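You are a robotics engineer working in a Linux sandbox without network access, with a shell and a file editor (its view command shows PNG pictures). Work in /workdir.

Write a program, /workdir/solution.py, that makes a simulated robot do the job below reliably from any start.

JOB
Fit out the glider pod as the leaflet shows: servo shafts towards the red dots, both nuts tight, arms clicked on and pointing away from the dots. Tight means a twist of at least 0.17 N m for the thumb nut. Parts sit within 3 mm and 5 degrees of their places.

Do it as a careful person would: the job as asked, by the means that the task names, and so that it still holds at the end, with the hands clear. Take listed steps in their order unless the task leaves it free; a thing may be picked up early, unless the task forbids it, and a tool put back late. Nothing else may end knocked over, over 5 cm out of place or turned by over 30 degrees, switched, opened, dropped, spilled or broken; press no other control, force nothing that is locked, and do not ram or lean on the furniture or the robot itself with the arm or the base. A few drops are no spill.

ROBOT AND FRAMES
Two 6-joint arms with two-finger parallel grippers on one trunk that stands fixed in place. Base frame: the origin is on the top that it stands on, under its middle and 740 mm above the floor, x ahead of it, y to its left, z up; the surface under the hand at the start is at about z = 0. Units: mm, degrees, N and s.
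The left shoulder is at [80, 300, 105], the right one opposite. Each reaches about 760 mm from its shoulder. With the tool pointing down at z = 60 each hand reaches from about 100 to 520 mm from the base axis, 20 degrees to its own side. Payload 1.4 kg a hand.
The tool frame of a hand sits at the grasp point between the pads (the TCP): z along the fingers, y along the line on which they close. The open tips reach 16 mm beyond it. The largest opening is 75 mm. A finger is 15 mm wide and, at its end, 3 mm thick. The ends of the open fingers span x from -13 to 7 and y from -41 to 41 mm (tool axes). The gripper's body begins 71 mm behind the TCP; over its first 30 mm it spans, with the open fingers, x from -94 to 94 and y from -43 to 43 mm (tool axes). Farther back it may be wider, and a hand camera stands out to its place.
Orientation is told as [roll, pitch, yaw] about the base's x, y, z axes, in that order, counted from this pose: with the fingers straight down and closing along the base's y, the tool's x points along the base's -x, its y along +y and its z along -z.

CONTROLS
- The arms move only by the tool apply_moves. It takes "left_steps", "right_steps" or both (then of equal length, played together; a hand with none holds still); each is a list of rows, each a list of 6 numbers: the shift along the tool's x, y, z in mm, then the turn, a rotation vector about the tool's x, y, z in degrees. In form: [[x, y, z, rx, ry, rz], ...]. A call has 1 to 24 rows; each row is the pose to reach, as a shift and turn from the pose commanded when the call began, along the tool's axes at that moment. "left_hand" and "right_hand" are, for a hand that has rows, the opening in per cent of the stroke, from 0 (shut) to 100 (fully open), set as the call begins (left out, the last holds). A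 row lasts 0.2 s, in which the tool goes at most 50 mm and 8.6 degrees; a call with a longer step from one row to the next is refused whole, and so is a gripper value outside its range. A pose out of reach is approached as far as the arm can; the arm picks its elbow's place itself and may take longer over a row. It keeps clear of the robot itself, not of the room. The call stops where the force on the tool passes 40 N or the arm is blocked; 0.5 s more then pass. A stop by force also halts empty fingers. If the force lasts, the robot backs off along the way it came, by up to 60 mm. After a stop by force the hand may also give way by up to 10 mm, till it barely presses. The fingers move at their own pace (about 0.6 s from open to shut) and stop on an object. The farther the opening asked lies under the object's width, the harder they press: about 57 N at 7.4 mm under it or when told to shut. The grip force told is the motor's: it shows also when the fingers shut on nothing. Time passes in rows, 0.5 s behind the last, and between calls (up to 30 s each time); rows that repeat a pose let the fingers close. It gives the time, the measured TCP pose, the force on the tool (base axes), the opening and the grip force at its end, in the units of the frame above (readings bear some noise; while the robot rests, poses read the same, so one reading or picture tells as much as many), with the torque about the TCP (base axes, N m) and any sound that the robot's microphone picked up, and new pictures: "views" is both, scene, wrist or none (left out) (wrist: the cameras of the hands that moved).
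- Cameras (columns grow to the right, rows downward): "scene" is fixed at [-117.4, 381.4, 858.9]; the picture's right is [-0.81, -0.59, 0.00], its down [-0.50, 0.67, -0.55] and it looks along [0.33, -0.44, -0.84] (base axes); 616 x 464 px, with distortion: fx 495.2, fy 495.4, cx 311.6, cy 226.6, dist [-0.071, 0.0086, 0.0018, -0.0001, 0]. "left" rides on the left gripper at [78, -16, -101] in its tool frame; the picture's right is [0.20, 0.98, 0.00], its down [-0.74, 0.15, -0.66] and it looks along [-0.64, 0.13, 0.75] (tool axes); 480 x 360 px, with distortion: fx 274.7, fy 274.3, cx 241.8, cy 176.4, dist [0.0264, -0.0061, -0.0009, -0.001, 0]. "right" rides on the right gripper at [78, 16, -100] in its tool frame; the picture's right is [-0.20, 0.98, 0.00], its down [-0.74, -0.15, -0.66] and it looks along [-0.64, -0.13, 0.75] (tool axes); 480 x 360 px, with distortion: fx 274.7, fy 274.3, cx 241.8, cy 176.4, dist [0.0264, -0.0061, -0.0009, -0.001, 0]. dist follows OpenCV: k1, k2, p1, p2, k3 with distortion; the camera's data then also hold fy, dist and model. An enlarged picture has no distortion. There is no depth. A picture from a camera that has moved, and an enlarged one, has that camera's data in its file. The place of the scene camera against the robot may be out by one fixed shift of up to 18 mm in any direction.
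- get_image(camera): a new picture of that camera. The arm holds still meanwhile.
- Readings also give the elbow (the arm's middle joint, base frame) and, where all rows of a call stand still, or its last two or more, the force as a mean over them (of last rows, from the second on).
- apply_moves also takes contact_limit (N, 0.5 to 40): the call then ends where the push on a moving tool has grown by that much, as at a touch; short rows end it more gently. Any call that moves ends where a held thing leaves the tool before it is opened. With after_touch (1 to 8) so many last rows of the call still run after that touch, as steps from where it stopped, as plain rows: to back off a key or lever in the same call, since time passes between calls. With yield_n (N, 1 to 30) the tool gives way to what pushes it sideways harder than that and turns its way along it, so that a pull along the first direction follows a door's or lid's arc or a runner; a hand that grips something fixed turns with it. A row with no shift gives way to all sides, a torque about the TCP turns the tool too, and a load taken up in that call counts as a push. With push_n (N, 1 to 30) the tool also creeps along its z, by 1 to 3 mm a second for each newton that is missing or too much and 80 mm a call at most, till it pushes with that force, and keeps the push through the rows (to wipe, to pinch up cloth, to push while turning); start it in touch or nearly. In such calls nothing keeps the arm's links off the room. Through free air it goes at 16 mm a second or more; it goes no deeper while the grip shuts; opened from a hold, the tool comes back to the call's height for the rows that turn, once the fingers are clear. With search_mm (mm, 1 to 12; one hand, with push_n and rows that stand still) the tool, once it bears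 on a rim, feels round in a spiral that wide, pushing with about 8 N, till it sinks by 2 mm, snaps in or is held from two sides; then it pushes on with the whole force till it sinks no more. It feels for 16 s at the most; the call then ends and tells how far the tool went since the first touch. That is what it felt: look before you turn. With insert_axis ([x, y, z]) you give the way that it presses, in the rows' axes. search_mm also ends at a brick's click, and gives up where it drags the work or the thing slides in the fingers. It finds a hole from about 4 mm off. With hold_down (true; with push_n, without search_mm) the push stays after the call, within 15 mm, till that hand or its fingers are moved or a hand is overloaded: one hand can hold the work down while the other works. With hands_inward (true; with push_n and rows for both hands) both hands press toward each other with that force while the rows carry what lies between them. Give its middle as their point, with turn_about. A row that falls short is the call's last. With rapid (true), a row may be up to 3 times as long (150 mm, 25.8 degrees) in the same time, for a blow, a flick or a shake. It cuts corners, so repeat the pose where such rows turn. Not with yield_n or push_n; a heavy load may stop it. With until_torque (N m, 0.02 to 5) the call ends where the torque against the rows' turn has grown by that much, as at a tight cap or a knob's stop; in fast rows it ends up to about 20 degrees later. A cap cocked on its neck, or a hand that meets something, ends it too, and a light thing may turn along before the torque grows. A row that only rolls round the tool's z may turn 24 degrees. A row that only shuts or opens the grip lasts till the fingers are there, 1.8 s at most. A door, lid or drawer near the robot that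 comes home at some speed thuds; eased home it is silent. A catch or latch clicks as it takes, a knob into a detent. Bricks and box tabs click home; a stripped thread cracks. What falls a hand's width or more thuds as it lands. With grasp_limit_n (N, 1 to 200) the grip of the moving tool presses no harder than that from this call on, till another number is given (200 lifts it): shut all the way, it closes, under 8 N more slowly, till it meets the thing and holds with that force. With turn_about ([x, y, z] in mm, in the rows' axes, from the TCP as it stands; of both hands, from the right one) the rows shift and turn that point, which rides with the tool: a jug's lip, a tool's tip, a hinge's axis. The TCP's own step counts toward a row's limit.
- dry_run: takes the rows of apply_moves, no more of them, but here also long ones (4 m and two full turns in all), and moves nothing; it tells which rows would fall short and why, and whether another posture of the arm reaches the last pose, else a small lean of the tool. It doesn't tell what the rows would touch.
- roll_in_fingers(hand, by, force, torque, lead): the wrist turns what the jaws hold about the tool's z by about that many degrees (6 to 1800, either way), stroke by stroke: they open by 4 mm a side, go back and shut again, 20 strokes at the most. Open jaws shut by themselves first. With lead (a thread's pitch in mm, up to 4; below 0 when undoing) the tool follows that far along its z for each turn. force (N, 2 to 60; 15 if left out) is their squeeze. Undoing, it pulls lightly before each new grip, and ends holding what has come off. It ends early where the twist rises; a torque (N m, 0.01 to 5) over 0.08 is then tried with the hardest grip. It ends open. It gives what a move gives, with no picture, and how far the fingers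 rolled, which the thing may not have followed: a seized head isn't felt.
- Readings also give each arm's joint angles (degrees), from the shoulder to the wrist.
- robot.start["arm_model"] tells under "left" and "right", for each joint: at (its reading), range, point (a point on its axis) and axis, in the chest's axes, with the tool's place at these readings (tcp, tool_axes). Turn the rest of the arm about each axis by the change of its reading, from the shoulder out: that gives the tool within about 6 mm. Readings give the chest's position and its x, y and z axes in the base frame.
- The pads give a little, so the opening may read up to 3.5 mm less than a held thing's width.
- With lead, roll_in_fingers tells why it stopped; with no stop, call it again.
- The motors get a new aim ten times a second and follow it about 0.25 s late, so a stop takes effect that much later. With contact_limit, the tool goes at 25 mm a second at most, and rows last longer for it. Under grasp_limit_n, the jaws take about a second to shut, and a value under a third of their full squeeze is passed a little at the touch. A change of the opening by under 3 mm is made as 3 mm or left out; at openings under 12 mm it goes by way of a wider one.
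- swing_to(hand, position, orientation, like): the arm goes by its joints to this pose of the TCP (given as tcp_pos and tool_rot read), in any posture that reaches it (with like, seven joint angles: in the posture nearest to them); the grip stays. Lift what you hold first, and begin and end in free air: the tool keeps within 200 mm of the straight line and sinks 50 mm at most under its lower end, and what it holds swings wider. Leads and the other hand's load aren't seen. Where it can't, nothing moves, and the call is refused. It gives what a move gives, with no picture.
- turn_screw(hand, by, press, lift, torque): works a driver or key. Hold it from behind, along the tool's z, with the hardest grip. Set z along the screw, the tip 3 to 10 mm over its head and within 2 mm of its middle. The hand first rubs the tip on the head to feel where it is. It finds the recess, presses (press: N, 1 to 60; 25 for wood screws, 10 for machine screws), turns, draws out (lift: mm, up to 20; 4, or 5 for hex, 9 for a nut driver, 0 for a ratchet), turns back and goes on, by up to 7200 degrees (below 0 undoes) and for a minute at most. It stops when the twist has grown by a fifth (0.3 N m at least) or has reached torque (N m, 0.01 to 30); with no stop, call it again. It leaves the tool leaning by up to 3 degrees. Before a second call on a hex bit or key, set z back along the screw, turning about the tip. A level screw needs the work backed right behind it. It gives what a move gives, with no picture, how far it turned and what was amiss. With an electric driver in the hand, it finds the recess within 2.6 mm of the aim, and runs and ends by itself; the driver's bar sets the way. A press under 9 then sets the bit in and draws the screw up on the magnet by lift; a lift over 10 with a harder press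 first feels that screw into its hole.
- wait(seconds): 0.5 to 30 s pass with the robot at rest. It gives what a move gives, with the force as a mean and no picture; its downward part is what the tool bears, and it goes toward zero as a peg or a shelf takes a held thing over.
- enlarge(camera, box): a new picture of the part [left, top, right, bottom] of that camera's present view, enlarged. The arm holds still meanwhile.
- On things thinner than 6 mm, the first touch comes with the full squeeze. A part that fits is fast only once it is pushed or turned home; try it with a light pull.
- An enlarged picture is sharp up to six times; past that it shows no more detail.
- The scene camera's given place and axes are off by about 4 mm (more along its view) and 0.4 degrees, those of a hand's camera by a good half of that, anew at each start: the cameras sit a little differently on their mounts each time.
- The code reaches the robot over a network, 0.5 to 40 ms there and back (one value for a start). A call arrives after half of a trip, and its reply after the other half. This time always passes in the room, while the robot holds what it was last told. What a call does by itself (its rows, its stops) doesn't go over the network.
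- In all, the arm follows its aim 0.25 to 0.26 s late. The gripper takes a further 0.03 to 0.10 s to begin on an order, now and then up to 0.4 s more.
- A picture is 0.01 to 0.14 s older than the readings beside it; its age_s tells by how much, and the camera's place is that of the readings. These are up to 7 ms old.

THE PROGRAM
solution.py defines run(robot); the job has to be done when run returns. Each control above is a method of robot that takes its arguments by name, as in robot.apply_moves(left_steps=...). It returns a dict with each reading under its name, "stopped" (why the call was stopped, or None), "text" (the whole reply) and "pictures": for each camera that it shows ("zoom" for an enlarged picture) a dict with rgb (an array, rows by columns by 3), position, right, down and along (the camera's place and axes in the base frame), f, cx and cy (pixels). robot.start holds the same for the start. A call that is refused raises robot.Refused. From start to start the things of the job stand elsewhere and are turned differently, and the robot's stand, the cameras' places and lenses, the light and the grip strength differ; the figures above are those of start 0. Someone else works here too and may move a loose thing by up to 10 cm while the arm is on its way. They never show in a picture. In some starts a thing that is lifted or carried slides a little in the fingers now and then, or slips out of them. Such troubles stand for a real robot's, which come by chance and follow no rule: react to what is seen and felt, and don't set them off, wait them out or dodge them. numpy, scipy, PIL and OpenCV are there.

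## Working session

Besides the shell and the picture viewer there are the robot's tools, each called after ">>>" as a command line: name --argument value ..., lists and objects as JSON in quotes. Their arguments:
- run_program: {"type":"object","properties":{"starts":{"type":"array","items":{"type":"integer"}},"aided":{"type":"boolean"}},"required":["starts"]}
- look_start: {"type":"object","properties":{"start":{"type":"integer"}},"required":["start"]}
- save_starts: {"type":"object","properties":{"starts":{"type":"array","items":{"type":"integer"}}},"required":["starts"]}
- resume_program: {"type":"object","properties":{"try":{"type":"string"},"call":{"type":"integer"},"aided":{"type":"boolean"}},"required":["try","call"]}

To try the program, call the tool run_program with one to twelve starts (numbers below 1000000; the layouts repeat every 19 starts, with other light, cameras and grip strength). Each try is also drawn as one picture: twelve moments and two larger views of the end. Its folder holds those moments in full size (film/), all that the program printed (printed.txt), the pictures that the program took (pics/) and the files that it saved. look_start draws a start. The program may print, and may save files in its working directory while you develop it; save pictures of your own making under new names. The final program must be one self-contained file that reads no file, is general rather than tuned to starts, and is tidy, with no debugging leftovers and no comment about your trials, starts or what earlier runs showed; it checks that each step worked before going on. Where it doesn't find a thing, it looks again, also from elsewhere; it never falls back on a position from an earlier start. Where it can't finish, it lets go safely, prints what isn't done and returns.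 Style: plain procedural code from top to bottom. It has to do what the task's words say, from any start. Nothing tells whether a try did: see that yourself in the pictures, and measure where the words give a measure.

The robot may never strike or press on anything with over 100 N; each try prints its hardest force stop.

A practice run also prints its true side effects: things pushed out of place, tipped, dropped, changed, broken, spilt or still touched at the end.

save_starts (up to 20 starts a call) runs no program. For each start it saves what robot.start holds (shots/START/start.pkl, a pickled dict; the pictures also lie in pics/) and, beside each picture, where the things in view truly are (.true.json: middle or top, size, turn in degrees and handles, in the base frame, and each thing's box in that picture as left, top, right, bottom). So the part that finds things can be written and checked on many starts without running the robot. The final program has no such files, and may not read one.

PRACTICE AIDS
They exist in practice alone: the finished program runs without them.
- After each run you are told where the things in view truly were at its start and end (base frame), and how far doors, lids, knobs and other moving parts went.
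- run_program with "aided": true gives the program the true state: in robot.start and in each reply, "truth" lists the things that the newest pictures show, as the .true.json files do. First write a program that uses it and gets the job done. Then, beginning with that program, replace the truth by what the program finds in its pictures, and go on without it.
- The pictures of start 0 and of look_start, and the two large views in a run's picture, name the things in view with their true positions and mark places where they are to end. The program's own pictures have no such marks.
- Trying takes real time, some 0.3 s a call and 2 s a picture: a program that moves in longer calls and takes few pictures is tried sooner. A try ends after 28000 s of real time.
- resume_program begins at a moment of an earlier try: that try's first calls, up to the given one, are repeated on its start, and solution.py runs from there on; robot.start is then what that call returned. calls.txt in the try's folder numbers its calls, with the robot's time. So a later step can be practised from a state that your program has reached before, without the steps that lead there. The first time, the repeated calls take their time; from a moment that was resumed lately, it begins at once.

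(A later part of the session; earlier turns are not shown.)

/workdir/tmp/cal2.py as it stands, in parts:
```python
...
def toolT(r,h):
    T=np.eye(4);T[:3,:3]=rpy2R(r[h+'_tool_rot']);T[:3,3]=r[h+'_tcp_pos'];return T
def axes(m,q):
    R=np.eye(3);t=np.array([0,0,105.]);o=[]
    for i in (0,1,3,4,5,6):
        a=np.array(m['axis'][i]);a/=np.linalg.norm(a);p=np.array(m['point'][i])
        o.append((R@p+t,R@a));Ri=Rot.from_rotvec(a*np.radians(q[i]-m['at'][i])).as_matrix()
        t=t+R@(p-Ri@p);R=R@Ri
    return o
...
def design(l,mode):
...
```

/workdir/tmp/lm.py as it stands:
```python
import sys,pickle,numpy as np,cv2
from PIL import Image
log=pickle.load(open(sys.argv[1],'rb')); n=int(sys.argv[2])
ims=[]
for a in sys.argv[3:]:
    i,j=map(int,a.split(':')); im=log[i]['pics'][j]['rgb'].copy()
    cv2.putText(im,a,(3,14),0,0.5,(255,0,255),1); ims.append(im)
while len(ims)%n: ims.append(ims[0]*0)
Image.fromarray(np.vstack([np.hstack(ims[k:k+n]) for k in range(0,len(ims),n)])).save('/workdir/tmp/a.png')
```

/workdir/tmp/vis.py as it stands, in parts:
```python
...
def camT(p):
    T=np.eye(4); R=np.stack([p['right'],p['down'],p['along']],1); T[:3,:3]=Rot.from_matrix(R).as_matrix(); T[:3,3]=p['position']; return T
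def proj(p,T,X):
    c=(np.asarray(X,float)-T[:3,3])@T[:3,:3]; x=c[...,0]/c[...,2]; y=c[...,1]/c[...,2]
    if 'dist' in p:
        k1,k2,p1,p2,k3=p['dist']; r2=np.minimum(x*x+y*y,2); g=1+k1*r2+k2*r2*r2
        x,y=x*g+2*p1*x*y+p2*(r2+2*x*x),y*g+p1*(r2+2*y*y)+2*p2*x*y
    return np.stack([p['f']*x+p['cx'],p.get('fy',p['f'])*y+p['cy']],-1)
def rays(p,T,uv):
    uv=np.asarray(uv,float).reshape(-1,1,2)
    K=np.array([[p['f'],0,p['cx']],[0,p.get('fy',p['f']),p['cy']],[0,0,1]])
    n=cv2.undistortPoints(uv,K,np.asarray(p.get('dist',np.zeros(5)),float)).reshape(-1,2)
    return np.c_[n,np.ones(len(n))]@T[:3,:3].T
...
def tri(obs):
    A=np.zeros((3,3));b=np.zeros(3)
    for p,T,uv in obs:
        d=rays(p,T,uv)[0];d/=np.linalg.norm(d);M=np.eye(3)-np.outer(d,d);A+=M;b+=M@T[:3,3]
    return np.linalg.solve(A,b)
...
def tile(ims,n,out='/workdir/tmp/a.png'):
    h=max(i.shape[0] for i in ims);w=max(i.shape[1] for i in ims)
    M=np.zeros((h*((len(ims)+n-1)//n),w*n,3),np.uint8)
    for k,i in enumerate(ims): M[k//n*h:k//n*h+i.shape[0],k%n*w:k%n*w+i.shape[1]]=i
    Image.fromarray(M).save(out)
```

```bash
cd /workdir && cat > tmp/cal4.py <<'E'
import sys;sys.path.insert(0,'tmp')
from cal2 import *
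DS=[]
for run in ('006_start0','006_start4','006_start9'):
  D=pickle.load(open(f'tmp/cal_{run}.pkl','rb'))
  for h in('right','left'):
    d=[l for l in D if l['h']==h];prev=d[0]['start'][h+'_joint angles']
    for l in d:
        q=l['r'][h+'_joint angles'];l['dir']=np.sign(np.delete(np.array(q)-prev,2));prev=q
        Tt=toolT(l['r'],h);C=np.linalg.inv(Tt)@l['T0'];C[:3,3]=[78.3,15.8 if h=='right' else -15.8,-100.7];l['T0']=Tt@C
    d=[l for l in d if l['s']>150];DS.append(d)
    y=np.array([np.r_[l['T'][:3,3]-l['T0'][:3,3],np.degrees(Rot.from_matrix(l['T'][:3,:3]@l['T0'][:3,:3].T).as_rotvec())] for l in d])
    w=np.array([1,1,1,3,3,3]);print(run,h)
    for mode in([],['sag'],['sag','bl'],['sag','base','bl']):
        cs=[design(l,mode)[0] for l in d];A=np.array([np.array(list(c.values())).T for c in cs])
        n=A.shape[2];reg=np.diag([{'cr':1.2,'cp':.2,'bp':.2,'br':1.5,'s2':3,'s3':1.5}.get(k[:2],.15) for k in cs[0]])
        x=np.linalg.lstsq(np.vstack([(A*w[:,None]).reshape(-1,n),reg]),np.r_[(y*w).ravel(),np.zeros(n)],rcond=None)[0]
        print('  ',mode,(y-A@x).std(0))
        if len(mode)>=2:print('     ',' '.join(f'{k}={v:.2f}' for k,v in zip(cs[0],x)))
print(np.array([design(l,[])[1] for l in d[:4]]))
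E
python3 tmp/cal4.py
```

```text
006_start0 right
   [] [0.74 0.68 0.57 0.15 0.12 0.12]
   ['sag'] [0.7  0.57 0.53 0.12 0.07 0.12]
   ['sag', 'bl'] [0.62 0.49 0.5  0.11 0.07 0.09]
      q1=-0.15 q2=0.31 q3=-0.66 q4=1.10 q5=2.34 q6=2.36 cp0=2.13 cr0=0.12 cp1=2.27 cr1=0.24 cp2=2.61 cr2=0.10 s2=0.04 s3=0.14 s4=1.43 s5=-0.33 b1=-0.08 b2=-0.06 b3=-0.04 b4=0.04 b5=-0.07 b6=0.01
   ['sag', 'base', 'bl'] [0.33 0.26 0.17 0.06 0.06 0.06]
      q1=0.44 q2=0.42 q3=-0.25 q4=1.42 q5=1.56 q6=2.93 cp0=2.06 cr0=0.16 cp1=2.39 cr1=0.19 cp2=2.21 cr2=0.08 bp0=6.60 bp1=-1.67 bp2=-2.13 br0=-0.02 br1=-0.87 s2=0.04 s3=0.06 s4=1.28 s5=0.68 b1=-0.09 b2=-0.03 b3=-0.00 b4=-0.01 b5=-0.04 b6=0.00
006_start0 left
   [] [0.96 0.47 0.51 0.13 0.1  0.11]
   ['sag'] [0.94 0.45 0.44 0.1  0.08 0.11]
   ['sag', 'bl'] [0.77 0.41 0.45 0.1  0.09 0.1 ]
      q1=0.98 q2=0.39 q3=0.96 q4=-0.63 q5=2.23 q6=0.94 cp0=-0.84 cr0=0.07 cp1=-0.53 cr1=0.03 cp2=1.94 cr2=0.06 s2=0.03 s3=-0.12 s4=0.90 s5=1.12 b1=-0.10 b2=-0.03 b3=-0.01 b4=-0.01 b5=-0.03 b6=-0.00
   ['sag', 'base', 'bl'] [0.33 0.21 0.26 0.05 0.06 0.07]
      q1=0.26 q2=0.32 q3=0.59 q4=-0.42 q5=1.39 q6=0.24 cp0=-0.68 cr0=0.09 cp1=-0.73 cr1=-0.00 cp2=1.60 cr2=0.04 bp0=-0.52 bp1=-0.88 bp2=-1.17 br0=0.44 br1=-0.78 s2=0.02 s3=-0.08 s4=1.05 s5=1.08 b1=-0.08 b2=-0.01 b3=-0.01 b4=0.01 b5=-0.02 b6=-0.01
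006_start4 right
   [] [0.54 0.8  0.61 0.11 0.14 0.11]
   ['sag'] [0.49 0.78 0.43 0.13 0.13 0.11]
   ['sag', 'bl'] [0.52 0.64 0.41 0.13 0.14 0.08]
      q1=-0.91 q2=1.13 q3=-1.56 q4=1.12 q5=-0.78 q6=-0.74 cp0=-2.06 cr0=-0.16 cp1=-0.43 cr1=0.00 cp2=-5.96 cr2=0.14 s2=-0.03 s3=0.12 s4=1.24 s5=1.76 b1=-0.07 b2=0.00 b3=0.01 b4=0.04 b5=-0.03 b6=-0.04
   ['sag', 'base', 'bl'] [0.44 0.43 0.27 0.07 0.09 0.08]
      q1=-0.16 q2=0.11 q3=-0.33 q4=1.10 q5=-0.83 q6=0.00 cp0=-2.14 cr0=-0.17 cp1=-0.39 cr1=-0.02 cp2=-5.95 cr2=0.13 bp0=5.80 bp1=-1.23 bp2=-0.70 br0=0.15 br1=-0.25 s2=0.04 s3=0.04 s4=1.28 s5=1.66 b1=-0.09 b2=0.01 b3=0.04 b4=0.02 b5=-0.05 b6=-0.02
006_start4 left
   [] [0.55 0.73 0.72 0.11 0.11 0.09]
   ['sag'] [0.54 0.75 0.61 0.11 0.11 0.09]
   ['sag', 'bl'] [0.48 0.62 0.56 0.12 0.11 0.09]
      q1=-0.70 q2=1.63 q3=-1.98 q4=1.43 q5=1.11 q6=-0.15 cp0=-1.69 cr0=0.10 cp1=3.30 cr1=-0.12 cp2=-6.26 cr2=0.04 s2=-0.01 s3=0.32 s4=0.39 s5=-0.16 b1=-0.06 b2=-0.01 b3=0.08 b4=-0.01 b5=-0.04 b6=0.01
   ['sag', 'base', 'bl'] [0.42 0.29 0.32 0.07 0.09 0.08]
      q1=-0.13 q2=0.26 q3=-0.29 q4=1.34 q5=0.54 q6=0.42 cp0=-1.56 cr0=0.07 cp1=0.98 cr1=-0.12 cp2=-3.69 cr2=0.03 bp0=7.22 bp1=0.88 bp2=1.51 br0=0.45 br1=-0.45 s2=0.03 s3=0.18 s4=0.79 s5=0.03 b1=-0.04 b2=-0.03 b3=0.01 b4=-0.01 b5=-0.04 b6=-0.00
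006_start9 right
   [] [0.56 0.5  0.4  0.11 0.09 0.1 ]
   ['sag'] [0.56 0.45 0.39 0.08 0.07 0.1 ]
   ['sag', 'bl'] [0.56 0.35 0.37 0.07 0.06 0.09]
      q1=-0.37 q2=0.26 q3=-1.02 q4=0.51 q5=0.38 q6=0.81 cp0=-2.34 cr0=-0.10 cp1=1.26 cr1=-0.05 cp2=-4.00 cr2=0.15 s2=0.05 s3=0.17 s4=1.16 s5=0.21 b1=-0.04 b2=-0.02 b3=0.02 b4=0.03 b5=-0.02 b6=0.01
   ['sag', 'base', 'bl'] [0.51 0.27 0.26 0.06 0.06 0.08]
      q1=-0.16 q2=0.20 q3=0.12 q4=0.25 q5=-0.04 q6=1.03 cp0=-2.39 cr0=-0.08 cp1=0.21 cr1=-0.07 cp2=-2.96 cr2=0.14 bp0=3.14 bp1=-1.17 bp2=1.85 br0=-0.10 br1=-0.45 s2=0.05 s3=0.05 s4=1.25 s5=0.80 b1=-0.04 b2=-0.02 b3=0.00 b4=0.02 b5=-0.02 b6=-0.00
006_start9 left
   [] [0.42 0.75 0.9  0.22 0.11 0.13]
   ['sag'] [0.44 0.75 0.84 0.22 0.1  0.13]
   ['sag', 'bl'] [0.39 0.71 0.76 0.21 0.1  0.12]
      q1=-0.10 q2=1.30 q3=-1.40 q4=0.60 q5=1.30 q6=0.31 cp0=-2.16 cr0=-0.03 cp1=-0.64 cr1=0.14 cp2=0.64 cr2=0.28 s2=-0.05 s3=0.21 s4=0.54 s5=-0.57 b1=-0.07 b2=0.08 b3=-0.00 b4=-0.00 b5=-0.05 b6=0.00
   ['sag', 'base', 'bl'] [0.31 0.35 0.35 0.1  0.08 0.1 ]
      q1=0.06 q2=0.30 q3=0.93 q4=0.57 q5=0.41 q6=0.47 cp0=-1.98 cr0=-0.00 cp1=-1.03 cr1=0.08 cp2=0.88 cr2=0.22 bp0=7.24 bp1=0.26 bp2=-0.46 br0=0.39 br1=-1.06 s2=0.02 s3=-0.01 s4=0.92 s5=0.02 b1=-0.04 b2=0.03 b3=0.02 b4=-0.03 b5=-0.05 b6=-0.00
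[[ 0.    8.76  5.37  0.05  0.09  0.  ]
 [ 0.    6.06  5.37  0.06 -0.08 -0.  ]
 [ 0.    9.65  5.62  0.34  0.06 -0.01]
 [ 0.    7.34  5.38  0.06  0.08 -0.  ]]
```

```bash
cd /workdir && cat > solution.py <<'E'
import numpy as np, pickle, time
np.set_printoptions(precision=2,suppress=True,linewidth=200)
def run(robot):
    log=[]
    def shot(h,zooms,tag=''):
        r=robot.wait(seconds=0.5)
        pics=[robot.get_image(camera=h)['pictures'][h]]
        for b in zooms: pics.append(robot.enlarge(camera=h,box=b)['pictures']['zoom'])
        log.append(dict(h=h,r=r,pics=pics,tag=tag,start={k:v for k,v in robot.start.items() if k!='pictures'}))
        print(len(log)-1,tag,r[h+'_tcp_pos'],r[h+'_tool_rot'],r[h+'_gripper_width'])
    def go(h,p,o):
        try: robot.swing_to(hand=h,position=p,orientation=o); return True
        except robot.Refused as e: print('refused',p,o); return False
    def zoom_at(h,X,half=45):
        p=robot.get_image(camera=h)['pictures'][h];c=np.array(X)-p['position'];z=c@p['along']
        u,v=p['cx']+p['f']*(c@p['right'])/z,p['cy']+p['f']*(c@p['down'])/z
        u=np.clip(u,half*4/3,479-half*4/3);v=np.clip(v,half,359-half)
        return [[int(u-half*4/3),int(v-half),int(u+half*4/3),int(v+half)]]
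    for h,sg in(('right',-1),('left',1)):
        go(h,[250,sg*330,120],[0,0,0])
        for o in(100,50,20,0):
            robot.apply_moves(**{h+'_steps':[[0]*6]*5,h+'_hand':o})
            shot(h,[[120,60,360,240]]+([[135,105,215,165],[275,95,355,155]] if o==100 else []),f'fingers {o}')
        robot.apply_moves(**{h+'_steps':[[0]*6]*5,h+'_hand':100})
    h='left'
    for X,tag,z in(((395,51,30),'servo',85),((397,225,20),'battery',75)):
        for yaw in(0,-60,-110,-150,50):
            if go(h,[X[0],X[1],z],[0,0,yaw]): shot(h,zoom_at(h,X,70),tag)
    go(h,[250,330,120],[0,0,0]);h='right'
    for X,tag,z in(((334,-243,20),'arm',60),((243,-318,10),'nut',55),((285,-90,65),'stud',105)):
        for yaw in(0,60,120,-60):
            if go(h,[X[0],X[1],z],[0,0,yaw]): shot(h,zoom_at(h,X,45),tag)
    pickle.dump(log,open('log.pkl','wb'))
E
```

```text
(no output)
```

>>> run_program --starts '[1]'

```text
start 1: the program ran to its end; ended at 77 s after 147 calls; force stops 0; side effects: none; picture: runs/007_start1/film.png
truly, at the start (base frame, mm): standard servo middle [464.0, 234.0, 23.0], turned 32.0 degrees; standard servo middle [395.0, 51.0, 23.0], turned -107.0 degrees; standard servo middle [419.0, 136.0, 23.0], turned -106.0 degrees; clamp frame middle [414.0, -85.0, 18.0], turned -90.0 degrees; receiver battery middle [397.0, 225.0, 15.0], turned 45.0 degrees; servo arm middle [282.0, -243.0, 21.0], turned -90.0 degrees; servo arm middle [334.0, -243.0, 21.0], turned -90.0 degrees; servo arm middle [386.0, -243.0, 21.0], turned -90.0 degrees; thumb nut middle [483.0, -55.0, 7.0], turned 13.0 degrees; thumb nut middle [243.0, -318.0, 7.0], turned -38.0 degrees; top spar middle [394.0, 343.0, 15.0], turned 0.0 degrees; top spar middle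 [394.0, 374.0, 15.0], turned 0.0 degrees; trailing edge strip middle [394.0, 405.0, 18.0], turned 0.0 degrees; leading edge strip middle [394.0, 436.0, 20.0], turned 0.0 degrees; slotted spar middle [394.0, 467.0, 19.0], turned 0.0 degrees; slotted spar middle [394.0, 498.0, 19.0], turned 0.0 degrees
truly, at the end (base frame, mm): standard servo middle [464.0, 234.0, 23.0], turned 32.0 degrees; standard servo middle [395.0, 51.0, 23.0], turned -107.0 degrees; standard servo middle [419.0, 136.0, 23.0], turned -106.0 degrees; clamp frame middle [414.0, -85.0, 18.0], turned -90.0 degrees; receiver battery middle [397.0, 225.0, 15.0], turned 45.0 degrees; servo arm middle [282.0, -243.0, 21.0], turned -90.0 degrees; servo arm middle [334.0, -243.0, 21.0], turned -90.0 degrees; servo arm middle [386.0, -243.0, 21.0], turned -90.0 degrees; thumb nut middle [483.0, -55.0, 7.0], turned 13.0 degrees; thumb nut middle [243.0, -318.0, 7.0], turned -38.0 degrees; top spar middle [394.0, 343.0, 15.0], turned 0.0 degrees; top spar middle [394.0, 374.0, 15.0], turned 0.0 degrees; trailing edge strip middle [394.0, 405.0, 18.0], turned 0.0 degrees; leading edge strip middle [394.0, 436.0, 20.0], turned 0.0 degrees; slotted spar middle [394.0, 467.0, 19.0], turned 0.0 degrees; slotted spar middle [394.0, 498.0, 19.0], turned 0.0 degrees
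0 fingers 100 [250.0, -330.0, 119.8] [0.0, 0.3, -0.2] 74.9
1 fingers 50 [249.9, -329.9, 119.8] [0.0, 0.3, -0.1] 38.0
2 fingers 20 [249.9, -329.5, 119.9] [-0.1, 0.1, 0.0] 14.8
3 fingers 0 [249.8, -329.8, 119.9] [-0.1, 0.1, -0.1] 0.0
4 fingers 100 [250.6, 329.9, 119.9] [0.0, 0.0, -0.1] 74.9
5 fingers 50 [250.5, 329.9, 119.9] [0.1, 0.0, -0.1] 38.0
6 fingers 20 [250.5, 329.9, 119.9] [0.1, 0.0, -0.1] 14.8
7 fingers 0 [250.4, 330.0, 119.8] [0.0, 0.0, -0.1] 0.0
8 servo [394.0, 48.8, 85.5] [-0.4, -0.1, -0.6] 74.5
9 servo [395.0, 51.2, 86.7] [0.1, -0.3, -59.7] 74.5
10 servo [395.2, 51.3, 82.8] [-0.3, 0.1, -109.9] 74.5
11 servo [395.0, 51.8, 83.4] [-0.3, -0.1, -149.9] 74.5
12 servo [394.2, 50.4, 86.2] [-0.3, 0.0, 49.8] 74.5
13 battery [397.9, 224.7, 74.1] [0.4, 0.1, 0.2] 74.5
14 battery [397.3, 225.7, 73.7] [0.0, 0.0, -59.7] 74.5
15 battery [396.7, 225.8, 73.8] [-0.3, 0.0, -109.8] 74.5
refused [397, 225, 75] [0, 0, -150]
16 battery [396.5, 224.2, 75.4] [0.0, -0.1, 49.7] 74.5
17 arm [333.9, -242.5, 59.8] [0.1, 0.0, 0.1] 74.9
18 arm [333.9, -242.8, 59.0] [0.1, 0.1, 59.9] 74.9
19 arm [334.5, -243.7, 59.7] [0.2, -0.2, 120.0] 74.9
20 arm [333.6, -242.4, 60.3] [0.2, -0.1, -59.7] 74.9
21 nut [242.5, -317.3, 55.4] [-0.1, 0.4, 0.0] 74.9
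22 nut [244.1, -318.1, 54.9] [0.1, 0.0, 59.9] 74.9
23 nut [244.0, -318.1, 55.1] [-0.1, 0.0, 119.7] 74.9
24 nut [241.8, -317.6, 54.4] [-0.1, 0.3, -59.9] 74.9
25 stud [284.6, -89.7, 105.8] [0.3, -0.2, -0.1] 74.9
26 stud [285.4, -90.4, 105.2] [0.1, -0.2, 59.9] 74.9
27 stud [285.7, -90.2, 104.8] [0.2, -0.1, 119.8] 74.9
28 stud [285.1, -89.4, 104.0] [-0.3, 0.0, -59.7] 74.9
```

```bash
cd /workdir && python3 tmp/lm.py runs/007_start1/log.pkl 4 0:1 0:2 0:3 1:1 2:1 3:1 3:0 4:2 4:3 7:1 
```

```text
Traceback (most recent call last):
  File "/workdir/tmp/lm.py", line 9, in <module>
    Image.fromarray(np.vstack([np.hstack(ims[k:k+n]) for k in range(0,len(ims),n)])).save('/workdir/tmp/a.png')
                               ~~~~~~~~~^^^^^^^^^^^^
ValueError: all the input array dimensions except for the concatenation axis must match exactly, but along dimension 0, the array at index 0 has size 358 and the array at index 2 has size 360
```

View /workdir/tmp/a.png

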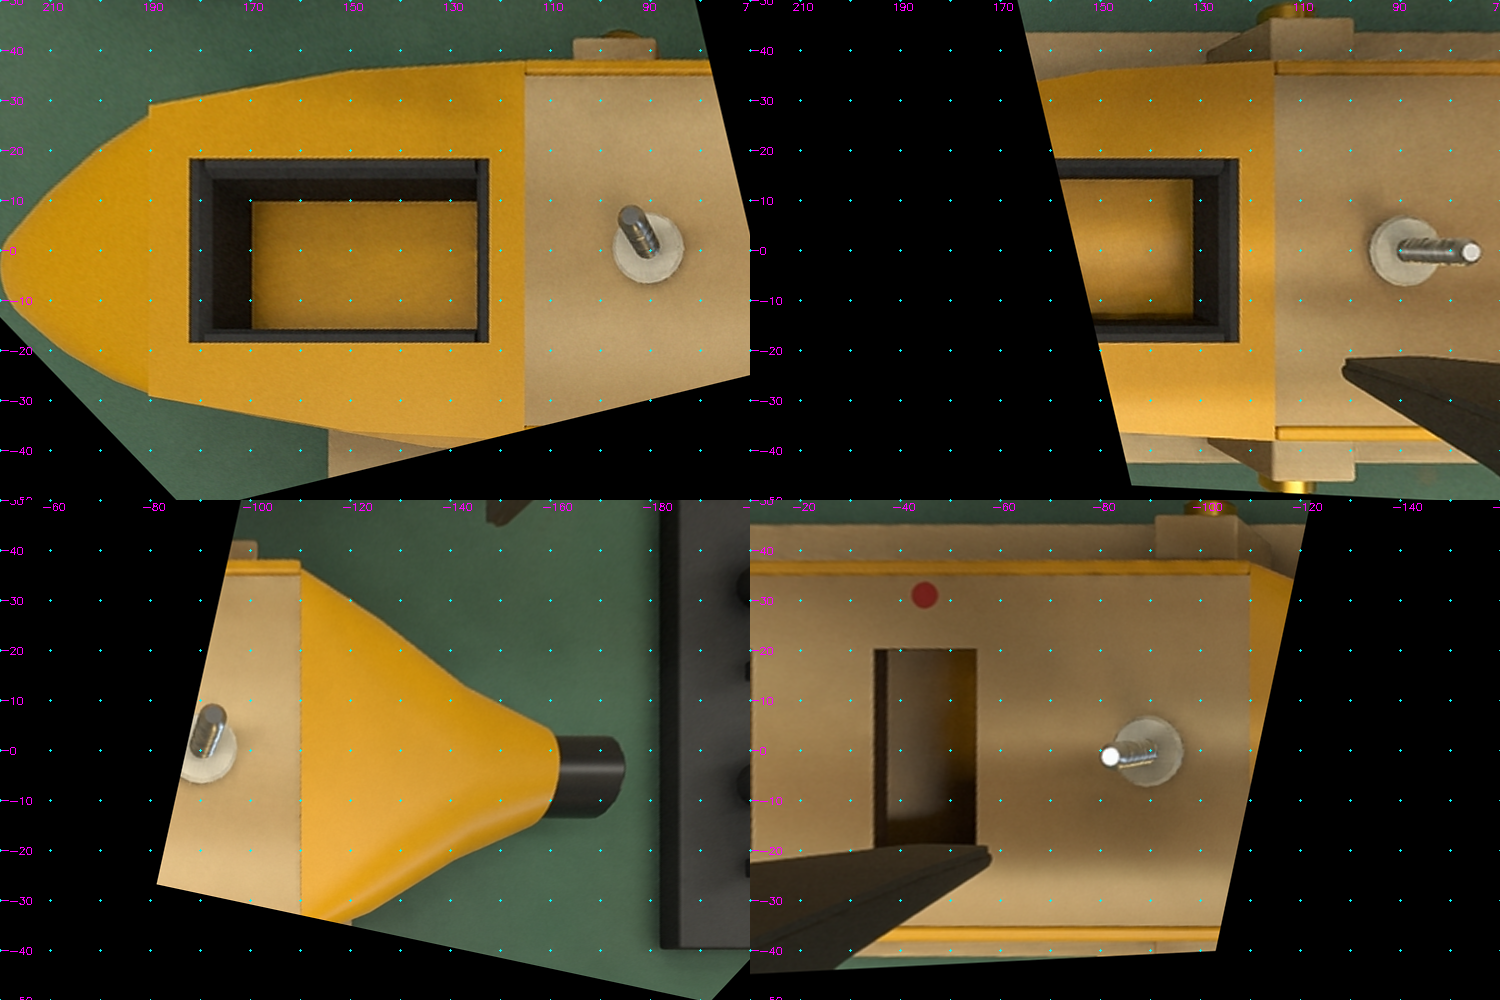

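```bash
cd /workdir && cat > tmp/lm.py <<'E'
import sys;sys.path.insert(0,'/workdir/tmp')
from vis import *
log=pickle.load(open(sys.argv[1],'rb')); n=int(sys.argv[2])
ims=[]
for a in sys.argv[3:]:
    i,j=map(int,a.split(':')); im=log[i]['pics'][j]['rgb'].copy()
    im=(255*(im/255.)**0.7).astype(np.uint8)
    cv2.putText(im,a,(3,14),0,0.5,(255,0,255),1); ims.append(im)
tile(ims,n)
E
python3 tmp/lm.py runs/007_start1/log.pkl 3 0:1 0:2 0:3 1:1 2:1 3:1 3:0 4:2 4:3
```

```text
(no output)
```

View /workdir/tmp/a.png

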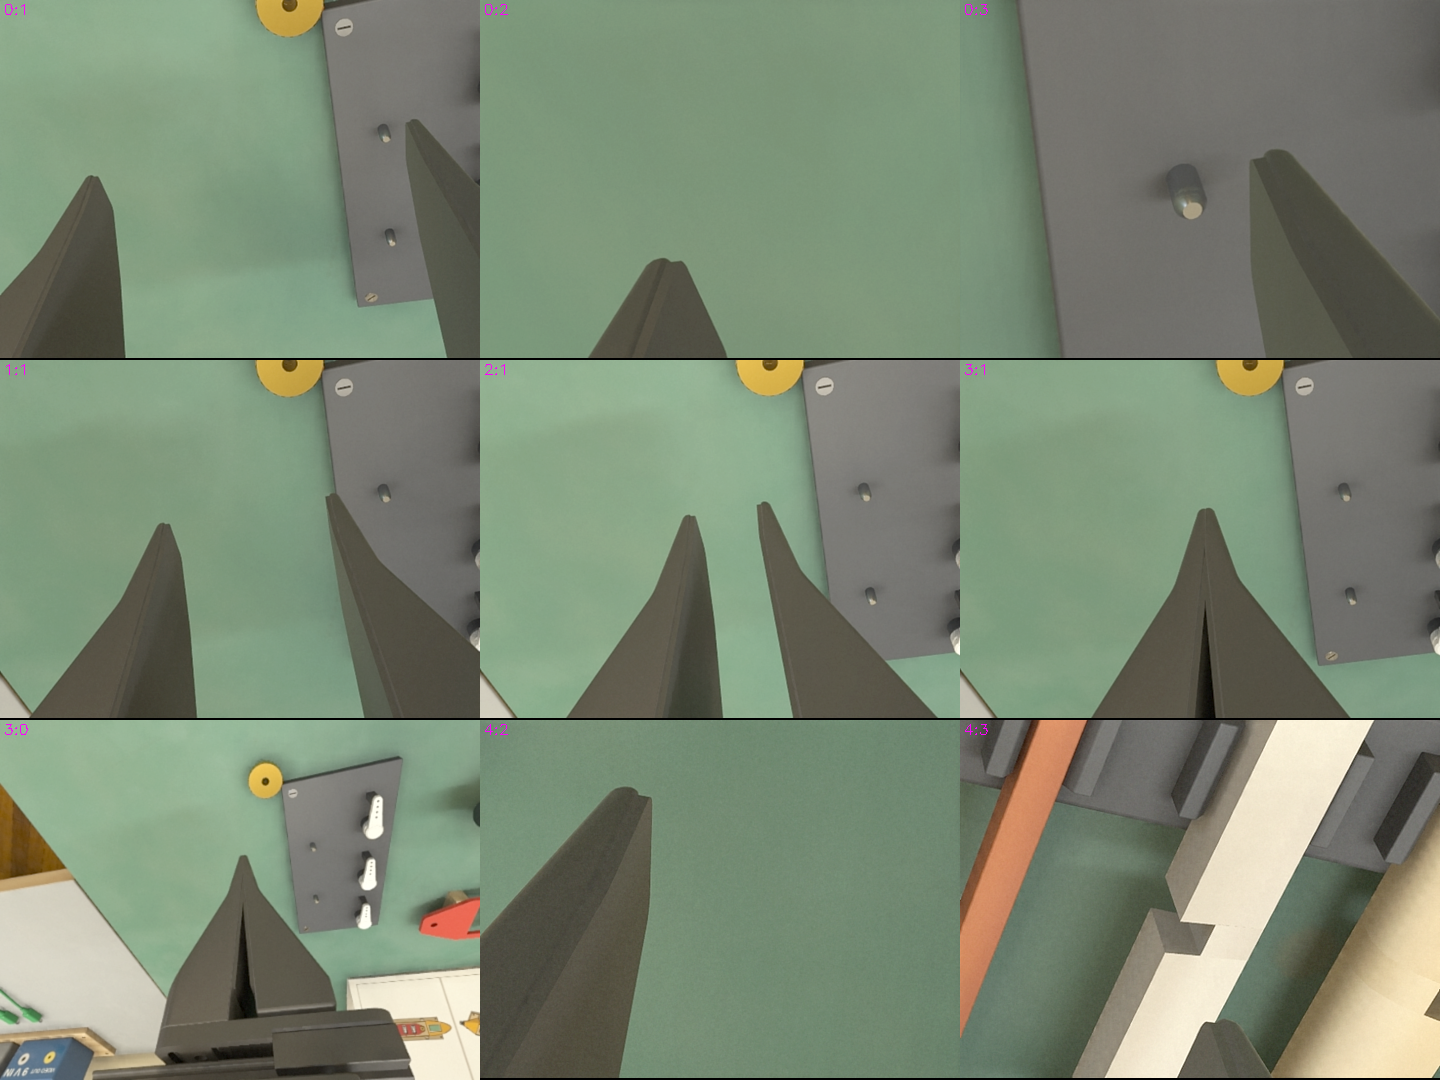

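```bash
cd /workdir && cat > tmp/t3.py <<'E'
import sys;sys.path.insert(0,'tmp')
from cal2 import *
log=pickle.load(open('runs/007_start1/log.pkl','rb'))
def mount(l):
    C=np.linalg.inv(toolT(l['r'],l['h']))@camT(l['pics'][0]);C[:3,3]=[78.3,15.8 if l['h']=='right' else -15.8,-100.7];return C
def corner(pa,ua,pb,ub,C,w):
    Ca=C.copy();Ca[1,3]+=w/2;Cb=C.copy();Cb[1,3]-=w/2
    X=tri([(pa,Ca,ua),(pb,Cb,ub)]);return X,proj(pa,Ca,X)-ua,proj(pb,Cb,X)-ub
def ony(p,C,uv,y):
    d=rays(p,C,uv);return C[:3,3]+d*((y-C[1,3])/d[:,1])[:,None]
l=log[0];C=mount(l);print(C)
X=corner(l['pics'][2],(683-480,262),l['pics'][3],(1251-960,159),C,74.9);print(X)
print(ony(l['pics'][3],C,[(1251-960,159),(1250-960,268),(1265-960,355),(1300-960,265),(1352-960,355),(1262-960,157)],37.45+X[0][1]))
print(ony(l['pics'][1],C,[(113,210),(120,270),(125,355),(68,355),(85,270)],-37.45+X[0][1]))
l=log[4];C=mount(l);print(C)
X=corner(l['pics'][2],(651-480,797-720),l['pics'][3],(1201-960,1024-720),C,74.9);print(X)
print(ony(l['pics'][2],C,[(651-480,797-720),(650-480,910-720),(620-480,355),(500-480,355),(593-480,905-720)],-37.45+X[0][1]))
E
python3 tmp/t3.py; python3 tmp/lm.py runs/007_start1/log.pkl 4 8:1 9:1 10:1 11:1 12:1 13:1 14:1 15:1 17:1 18:1 19:1 20:1 21:1 22:1 25:1 26:1
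```

```text
[[  -0.2    -0.74   -0.64   78.3 ]
 [   0.98   -0.15   -0.13   15.8 ]
 [  -0.     -0.66    0.75 -100.7 ]
 [   0.      0.      0.      1.  ]]
(array([ 8.05,  2.17, 10.7 ]), array([-0.18, -0.84]), array([0.12, 0.92]))
[[  8.11  39.62  10.73]
 [ -2.6   39.62  11.56]
 [ -7.62  39.62   6.36]
 [  8.53  39.62  -4.51]
 [ 10.56  39.62 -17.67]
 [ 10.47  39.62   6.99]]
[[ -2.64 -35.28  10.34]
 [-13.47 -35.28  -1.05]
 [-25.68 -35.28 -18.71]
 [ -1.34 -35.28 -36.15]
 [  1.57 -35.28 -15.71]]
[[   0.2    -0.74   -0.64   78.3 ]
 [   0.98    0.15    0.13  -15.8 ]
 [  -0.     -0.66    0.75 -100.7 ]
 [   0.      0.      0.      1.  ]]
(array([ 8.29, -0.9 , 13.71]), array([-0.37,  2.73]), array([ 0.56, -2.49]))
[[  8.47 -38.35  13.83]
 [ -2.64 -38.35  14.57]
 [-11.9  -38.35   4.07]
 [ 13.58 -38.35 -27.15]
 [ 10.72 -38.35  -5.  ]]
```

View /workdir/tmp/a.png

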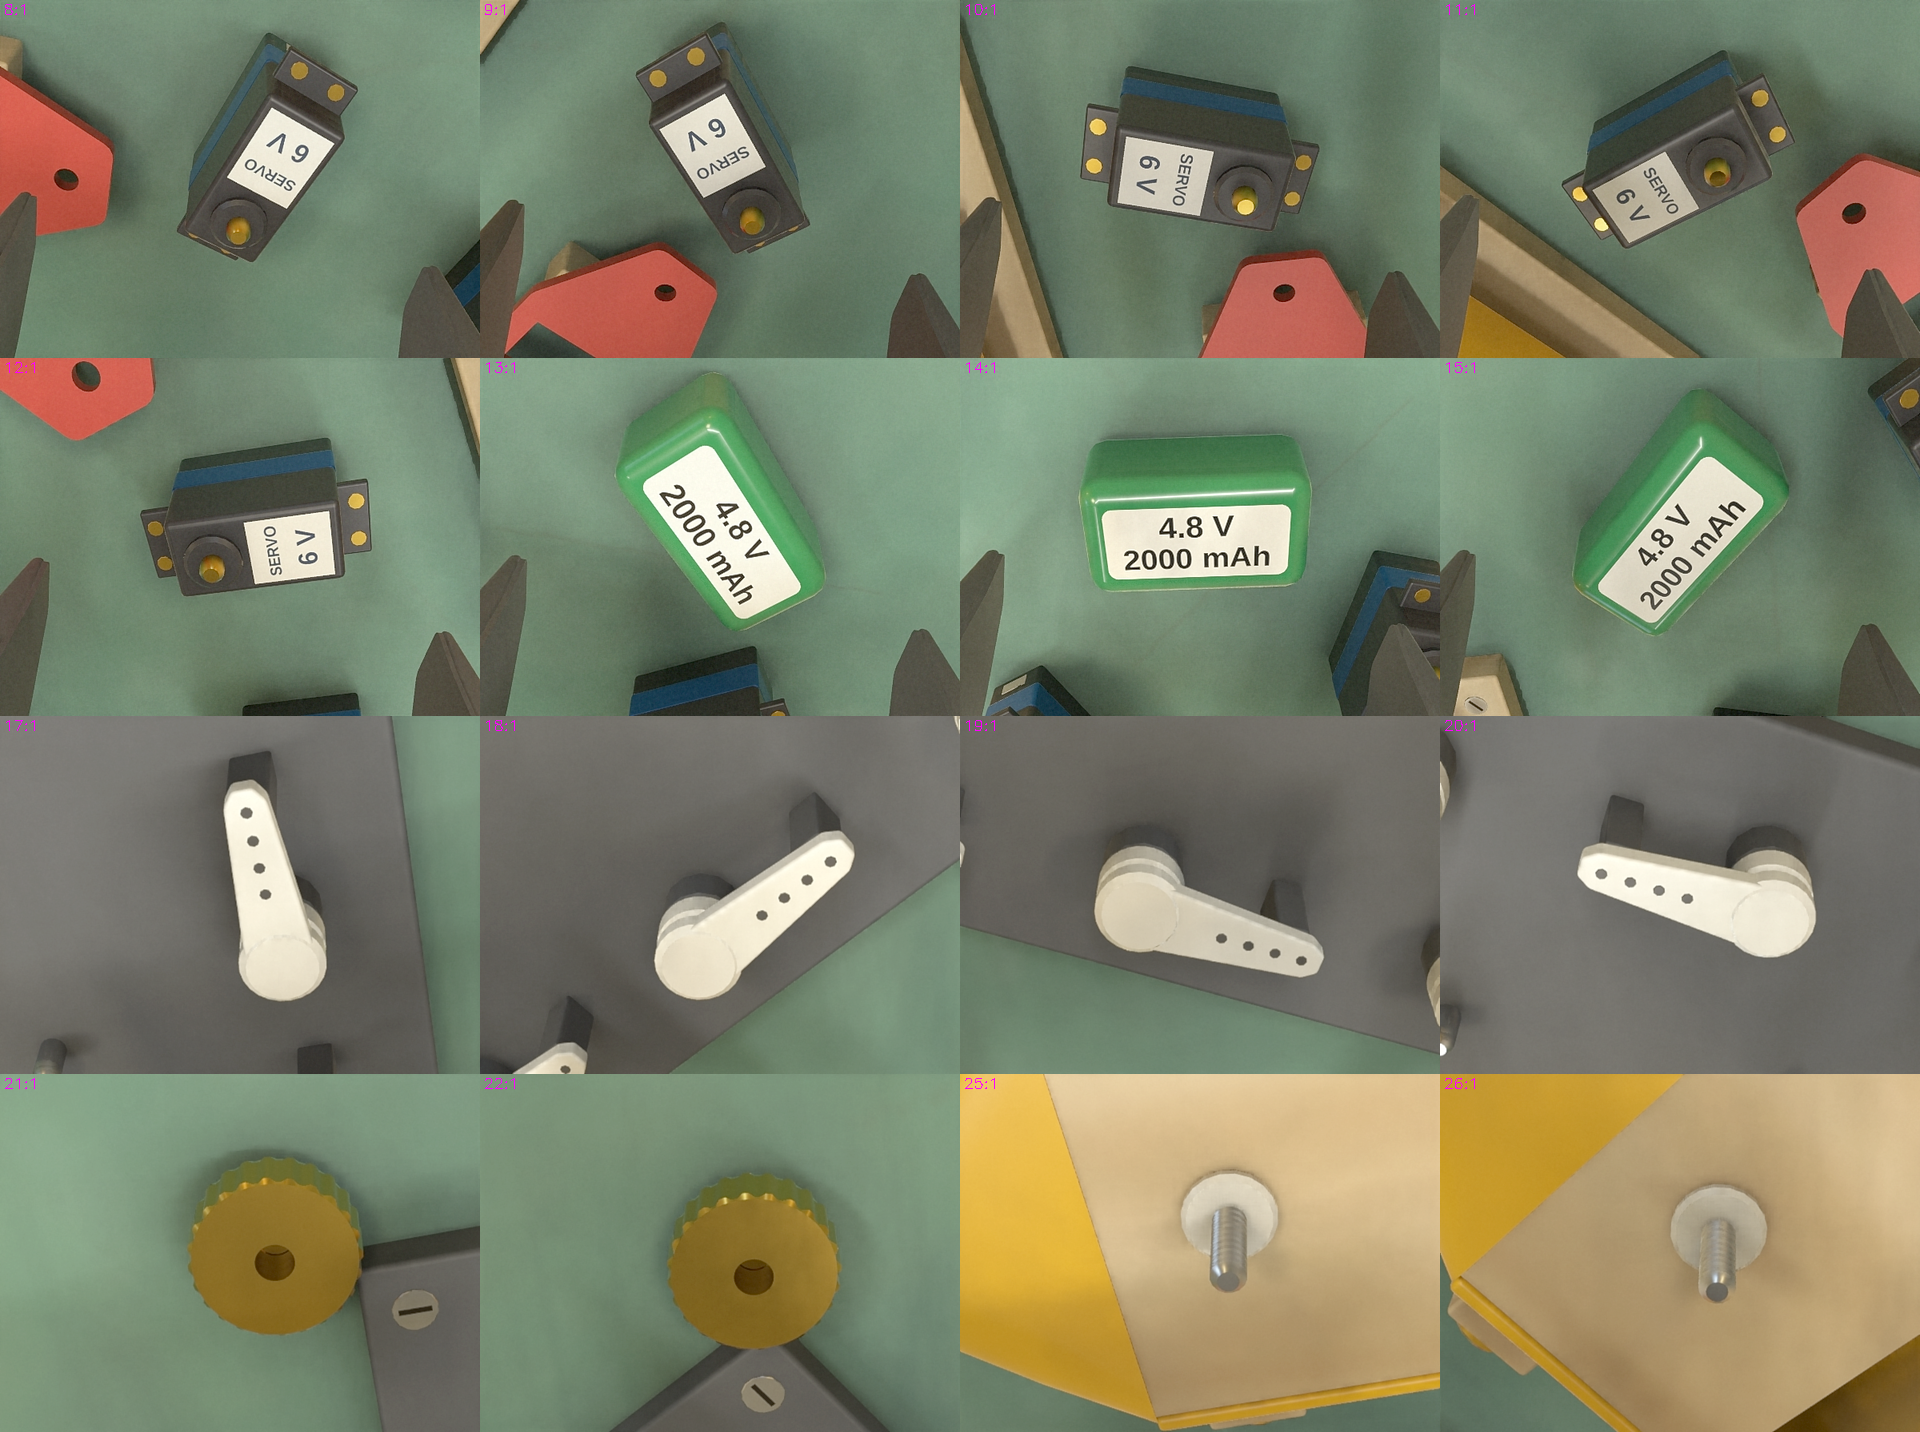

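```bash
cd /workdir && cat > tmp/cal5.py <<'E'
import sys;sys.path.insert(0,'tmp')
from cal2 import *
res={}
for run in ('006_start0','006_start4','006_start9'):
  D=pickle.load(open(f'tmp/cal_{run}.pkl','rb'))
  for h in('right','left'):
    d=[l for l in D if l['h']==h];prev=d[0]['start'][h+'_joint angles']
    for l in d:
        q=l['r'][h+'_joint angles'];l['dir']=np.sign(np.delete(np.array(q)-prev,2));prev=q
        Tt=toolT(l['r'],h);C=np.linalg.inv(Tt)@l['T0'];C[:3,3]=[78.3,15.8 if h=='right' else -15.8,-100.7];l['T0']=Tt@C
    d=[l for l in d if l['s']>180]
    y=np.array([np.r_[l['T'][:3,3]-l['T0'][:3,3],np.degrees(Rot.from_matrix(l['T'][:3,:3]@l['T0'][:3,:3].T).as_rotvec())] for l in d])
    w=np.array([1,1,1,4,4,4])
    for mode in([],['base'],['base','sag'],['base','len'],['len','gain'],['len','gain','sag'],['len','tilt','sag'],['len','ecc','sag'],['base','sag','len','gain']):
        cs=[design(l,mode)[0] for l in d]
        for c,l in zip(cs,d):
            q=l['r'][h+'_joint angles'];ax=axes(l['start']['arm_model'][h],q)
            if 'len' in mode:
                for i in(1,2,3):u=ax[i+1][0]-ax[i][0];c[f'l{i}']=np.r_[u/np.linalg.norm(u),0,0,0]
                c['l9']=np.r_[ax[1][1],0,0,0]
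            if 'ecc' in mode:
                for i,j in enumerate((0,1,3,4,5,6)):
                    c[f'es{i}']=c[f'q{i+1}']*np.sin(np.radians(q[j]));c[f'ec{i}']=c[f'q{i+1}']*np.cos(np.radians(q[j]))
        A=np.array([np.array(list(c.values())).T for c in cs]);n=A.shape[2]
        reg=np.diag([{'cr':1.2,'cp':.1,'bp':.1,'br':.5,'s2':3,'s3':1.5}.get(k[:2],.5 if k[0] in'tge' else .15) for k in cs[0]])
        sol=lambda m:np.linalg.lstsq(np.vstack([(A[m]*w[:,None]).reshape(-1,n),reg]),np.r_[(y[m]*w).ravel(),np.zeros(n)],rcond=None)[0]
        x=sol(np.ones(len(d),bool));r=y-A@x
        Y=np.array([l['T'][1,3] for l in d]);m=Y>np.median(Y)
        e=np.vstack([(y-A@sol(m))[~m],(y-A@sol(~m))[m]])
        res.setdefault(str(mode),[]).append(np.r_[np.sqrt((r**2).mean(0)),np.sqrt((e**2).mean(0))])
        if mode==['base']:print(' '.join(f'{k}={v:.2f}' for k,v in zip(cs[0],x)))
for k,v in res.items():print(k.ljust(32),np.mean(v,0))
E
python3 tmp/cal5.py
```

```text
q1=0.23 q2=0.33 q3=0.09 q4=1.64 q5=1.13 q6=2.65 cp0=2.27 cr0=0.09 cp1=4.51 cr1=0.18 cp2=-0.30 cr2=0.17 bp0=7.18 bp1=-2.03 bp2=-5.54 br0=-0.52 br1=-1.09
q1=0.09 q2=0.34 q3=0.01 q4=-0.16 q5=1.22 q6=0.06 cp0=-0.79 cr0=0.02 cp1=0.07 cr1=0.01 cp2=0.71 cr2=-0.00 bp0=-0.78 bp1=-0.54 bp2=-2.59 br0=0.73 br1=-0.84
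q1=-0.32 q2=0.15 q3=0.36 q4=0.96 q5=-1.08 q6=-0.09 cp0=-2.25 cr0=-0.28 cp1=2.19 cr1=0.06 cp2=-8.69 cr2=0.08 bp0=5.99 bp1=-1.21 bp2=-3.07 br0=-0.17 br1=-0.26
q1=-0.11 q2=0.29 q3=0.80 q4=1.47 q5=0.22 q6=0.40 cp0=-1.72 cr0=0.05 cp1=2.84 cr1=-0.05 cp2=-5.66 cr2=-0.02 bp0=8.55 bp1=1.55 bp2=-1.14 br0=0.79 br1=-0.58
q1=-0.29 q2=0.40 q3=0.40 q4=0.45 q5=-0.21 q6=1.01 cp0=-2.59 cr0=-0.11 cp1=0.51 cr1=0.05 cp2=-3.27 cr2=0.11 bp0=2.45 bp1=-1.60 bp2=2.38 br0=-0.55 br1=-0.39
q1=-0.01 q2=0.54 q3=1.20 q4=0.36 q5=0.28 q6=0.33 cp0=-2.18 cr0=0.00 cp1=0.96 cr1=0.09 cp2=-1.19 cr2=0.12 bp0=7.42 bp1=0.42 bp2=-1.88 br0=0.46 br1=-1.26
[]                               [0.63 0.62 0.62 0.12 0.11 0.1  1.26 1.03 0.72 0.17 0.19 0.11]
['base']                         [0.44 0.39 0.32 0.1  0.1  0.1  0.96 0.65 0.53 0.17 0.17 0.1 ]
['base', 'sag']                  [0.42 0.36 0.26 0.06 0.08 0.1  0.85 0.63 0.48 0.14 0.13 0.1 ]
['base', 'len']                  [0.41 0.36 0.32 0.1  0.1  0.1  0.93 0.67 0.54 0.17 0.17 0.1 ]
['len', 'gain']                  [0.53 0.52 0.5  0.1  0.09 0.1  1.06 0.9  0.84 0.14 0.16 0.21]
['len', 'gain', 'sag']           [0.51 0.5  0.5  0.09 0.08 0.1  0.98 0.9  0.82 0.16 0.15 0.21]
['len', 'tilt', 'sag']           [0.45 0.54 0.49 0.09 0.08 0.09 1.04 0.91 0.77 0.15 0.15 0.11]
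['len', 'ecc', 'sag']            [0.49 0.49 0.49 0.09 0.08 0.1  1.05 0.9  0.84 0.16 0.14 0.21]
['base', 'sag', 'len', 'gain']   [0.41 0.34 0.24 0.06 0.07 0.09 0.83 0.67 0.48 0.15 0.13 0.2 ]
```

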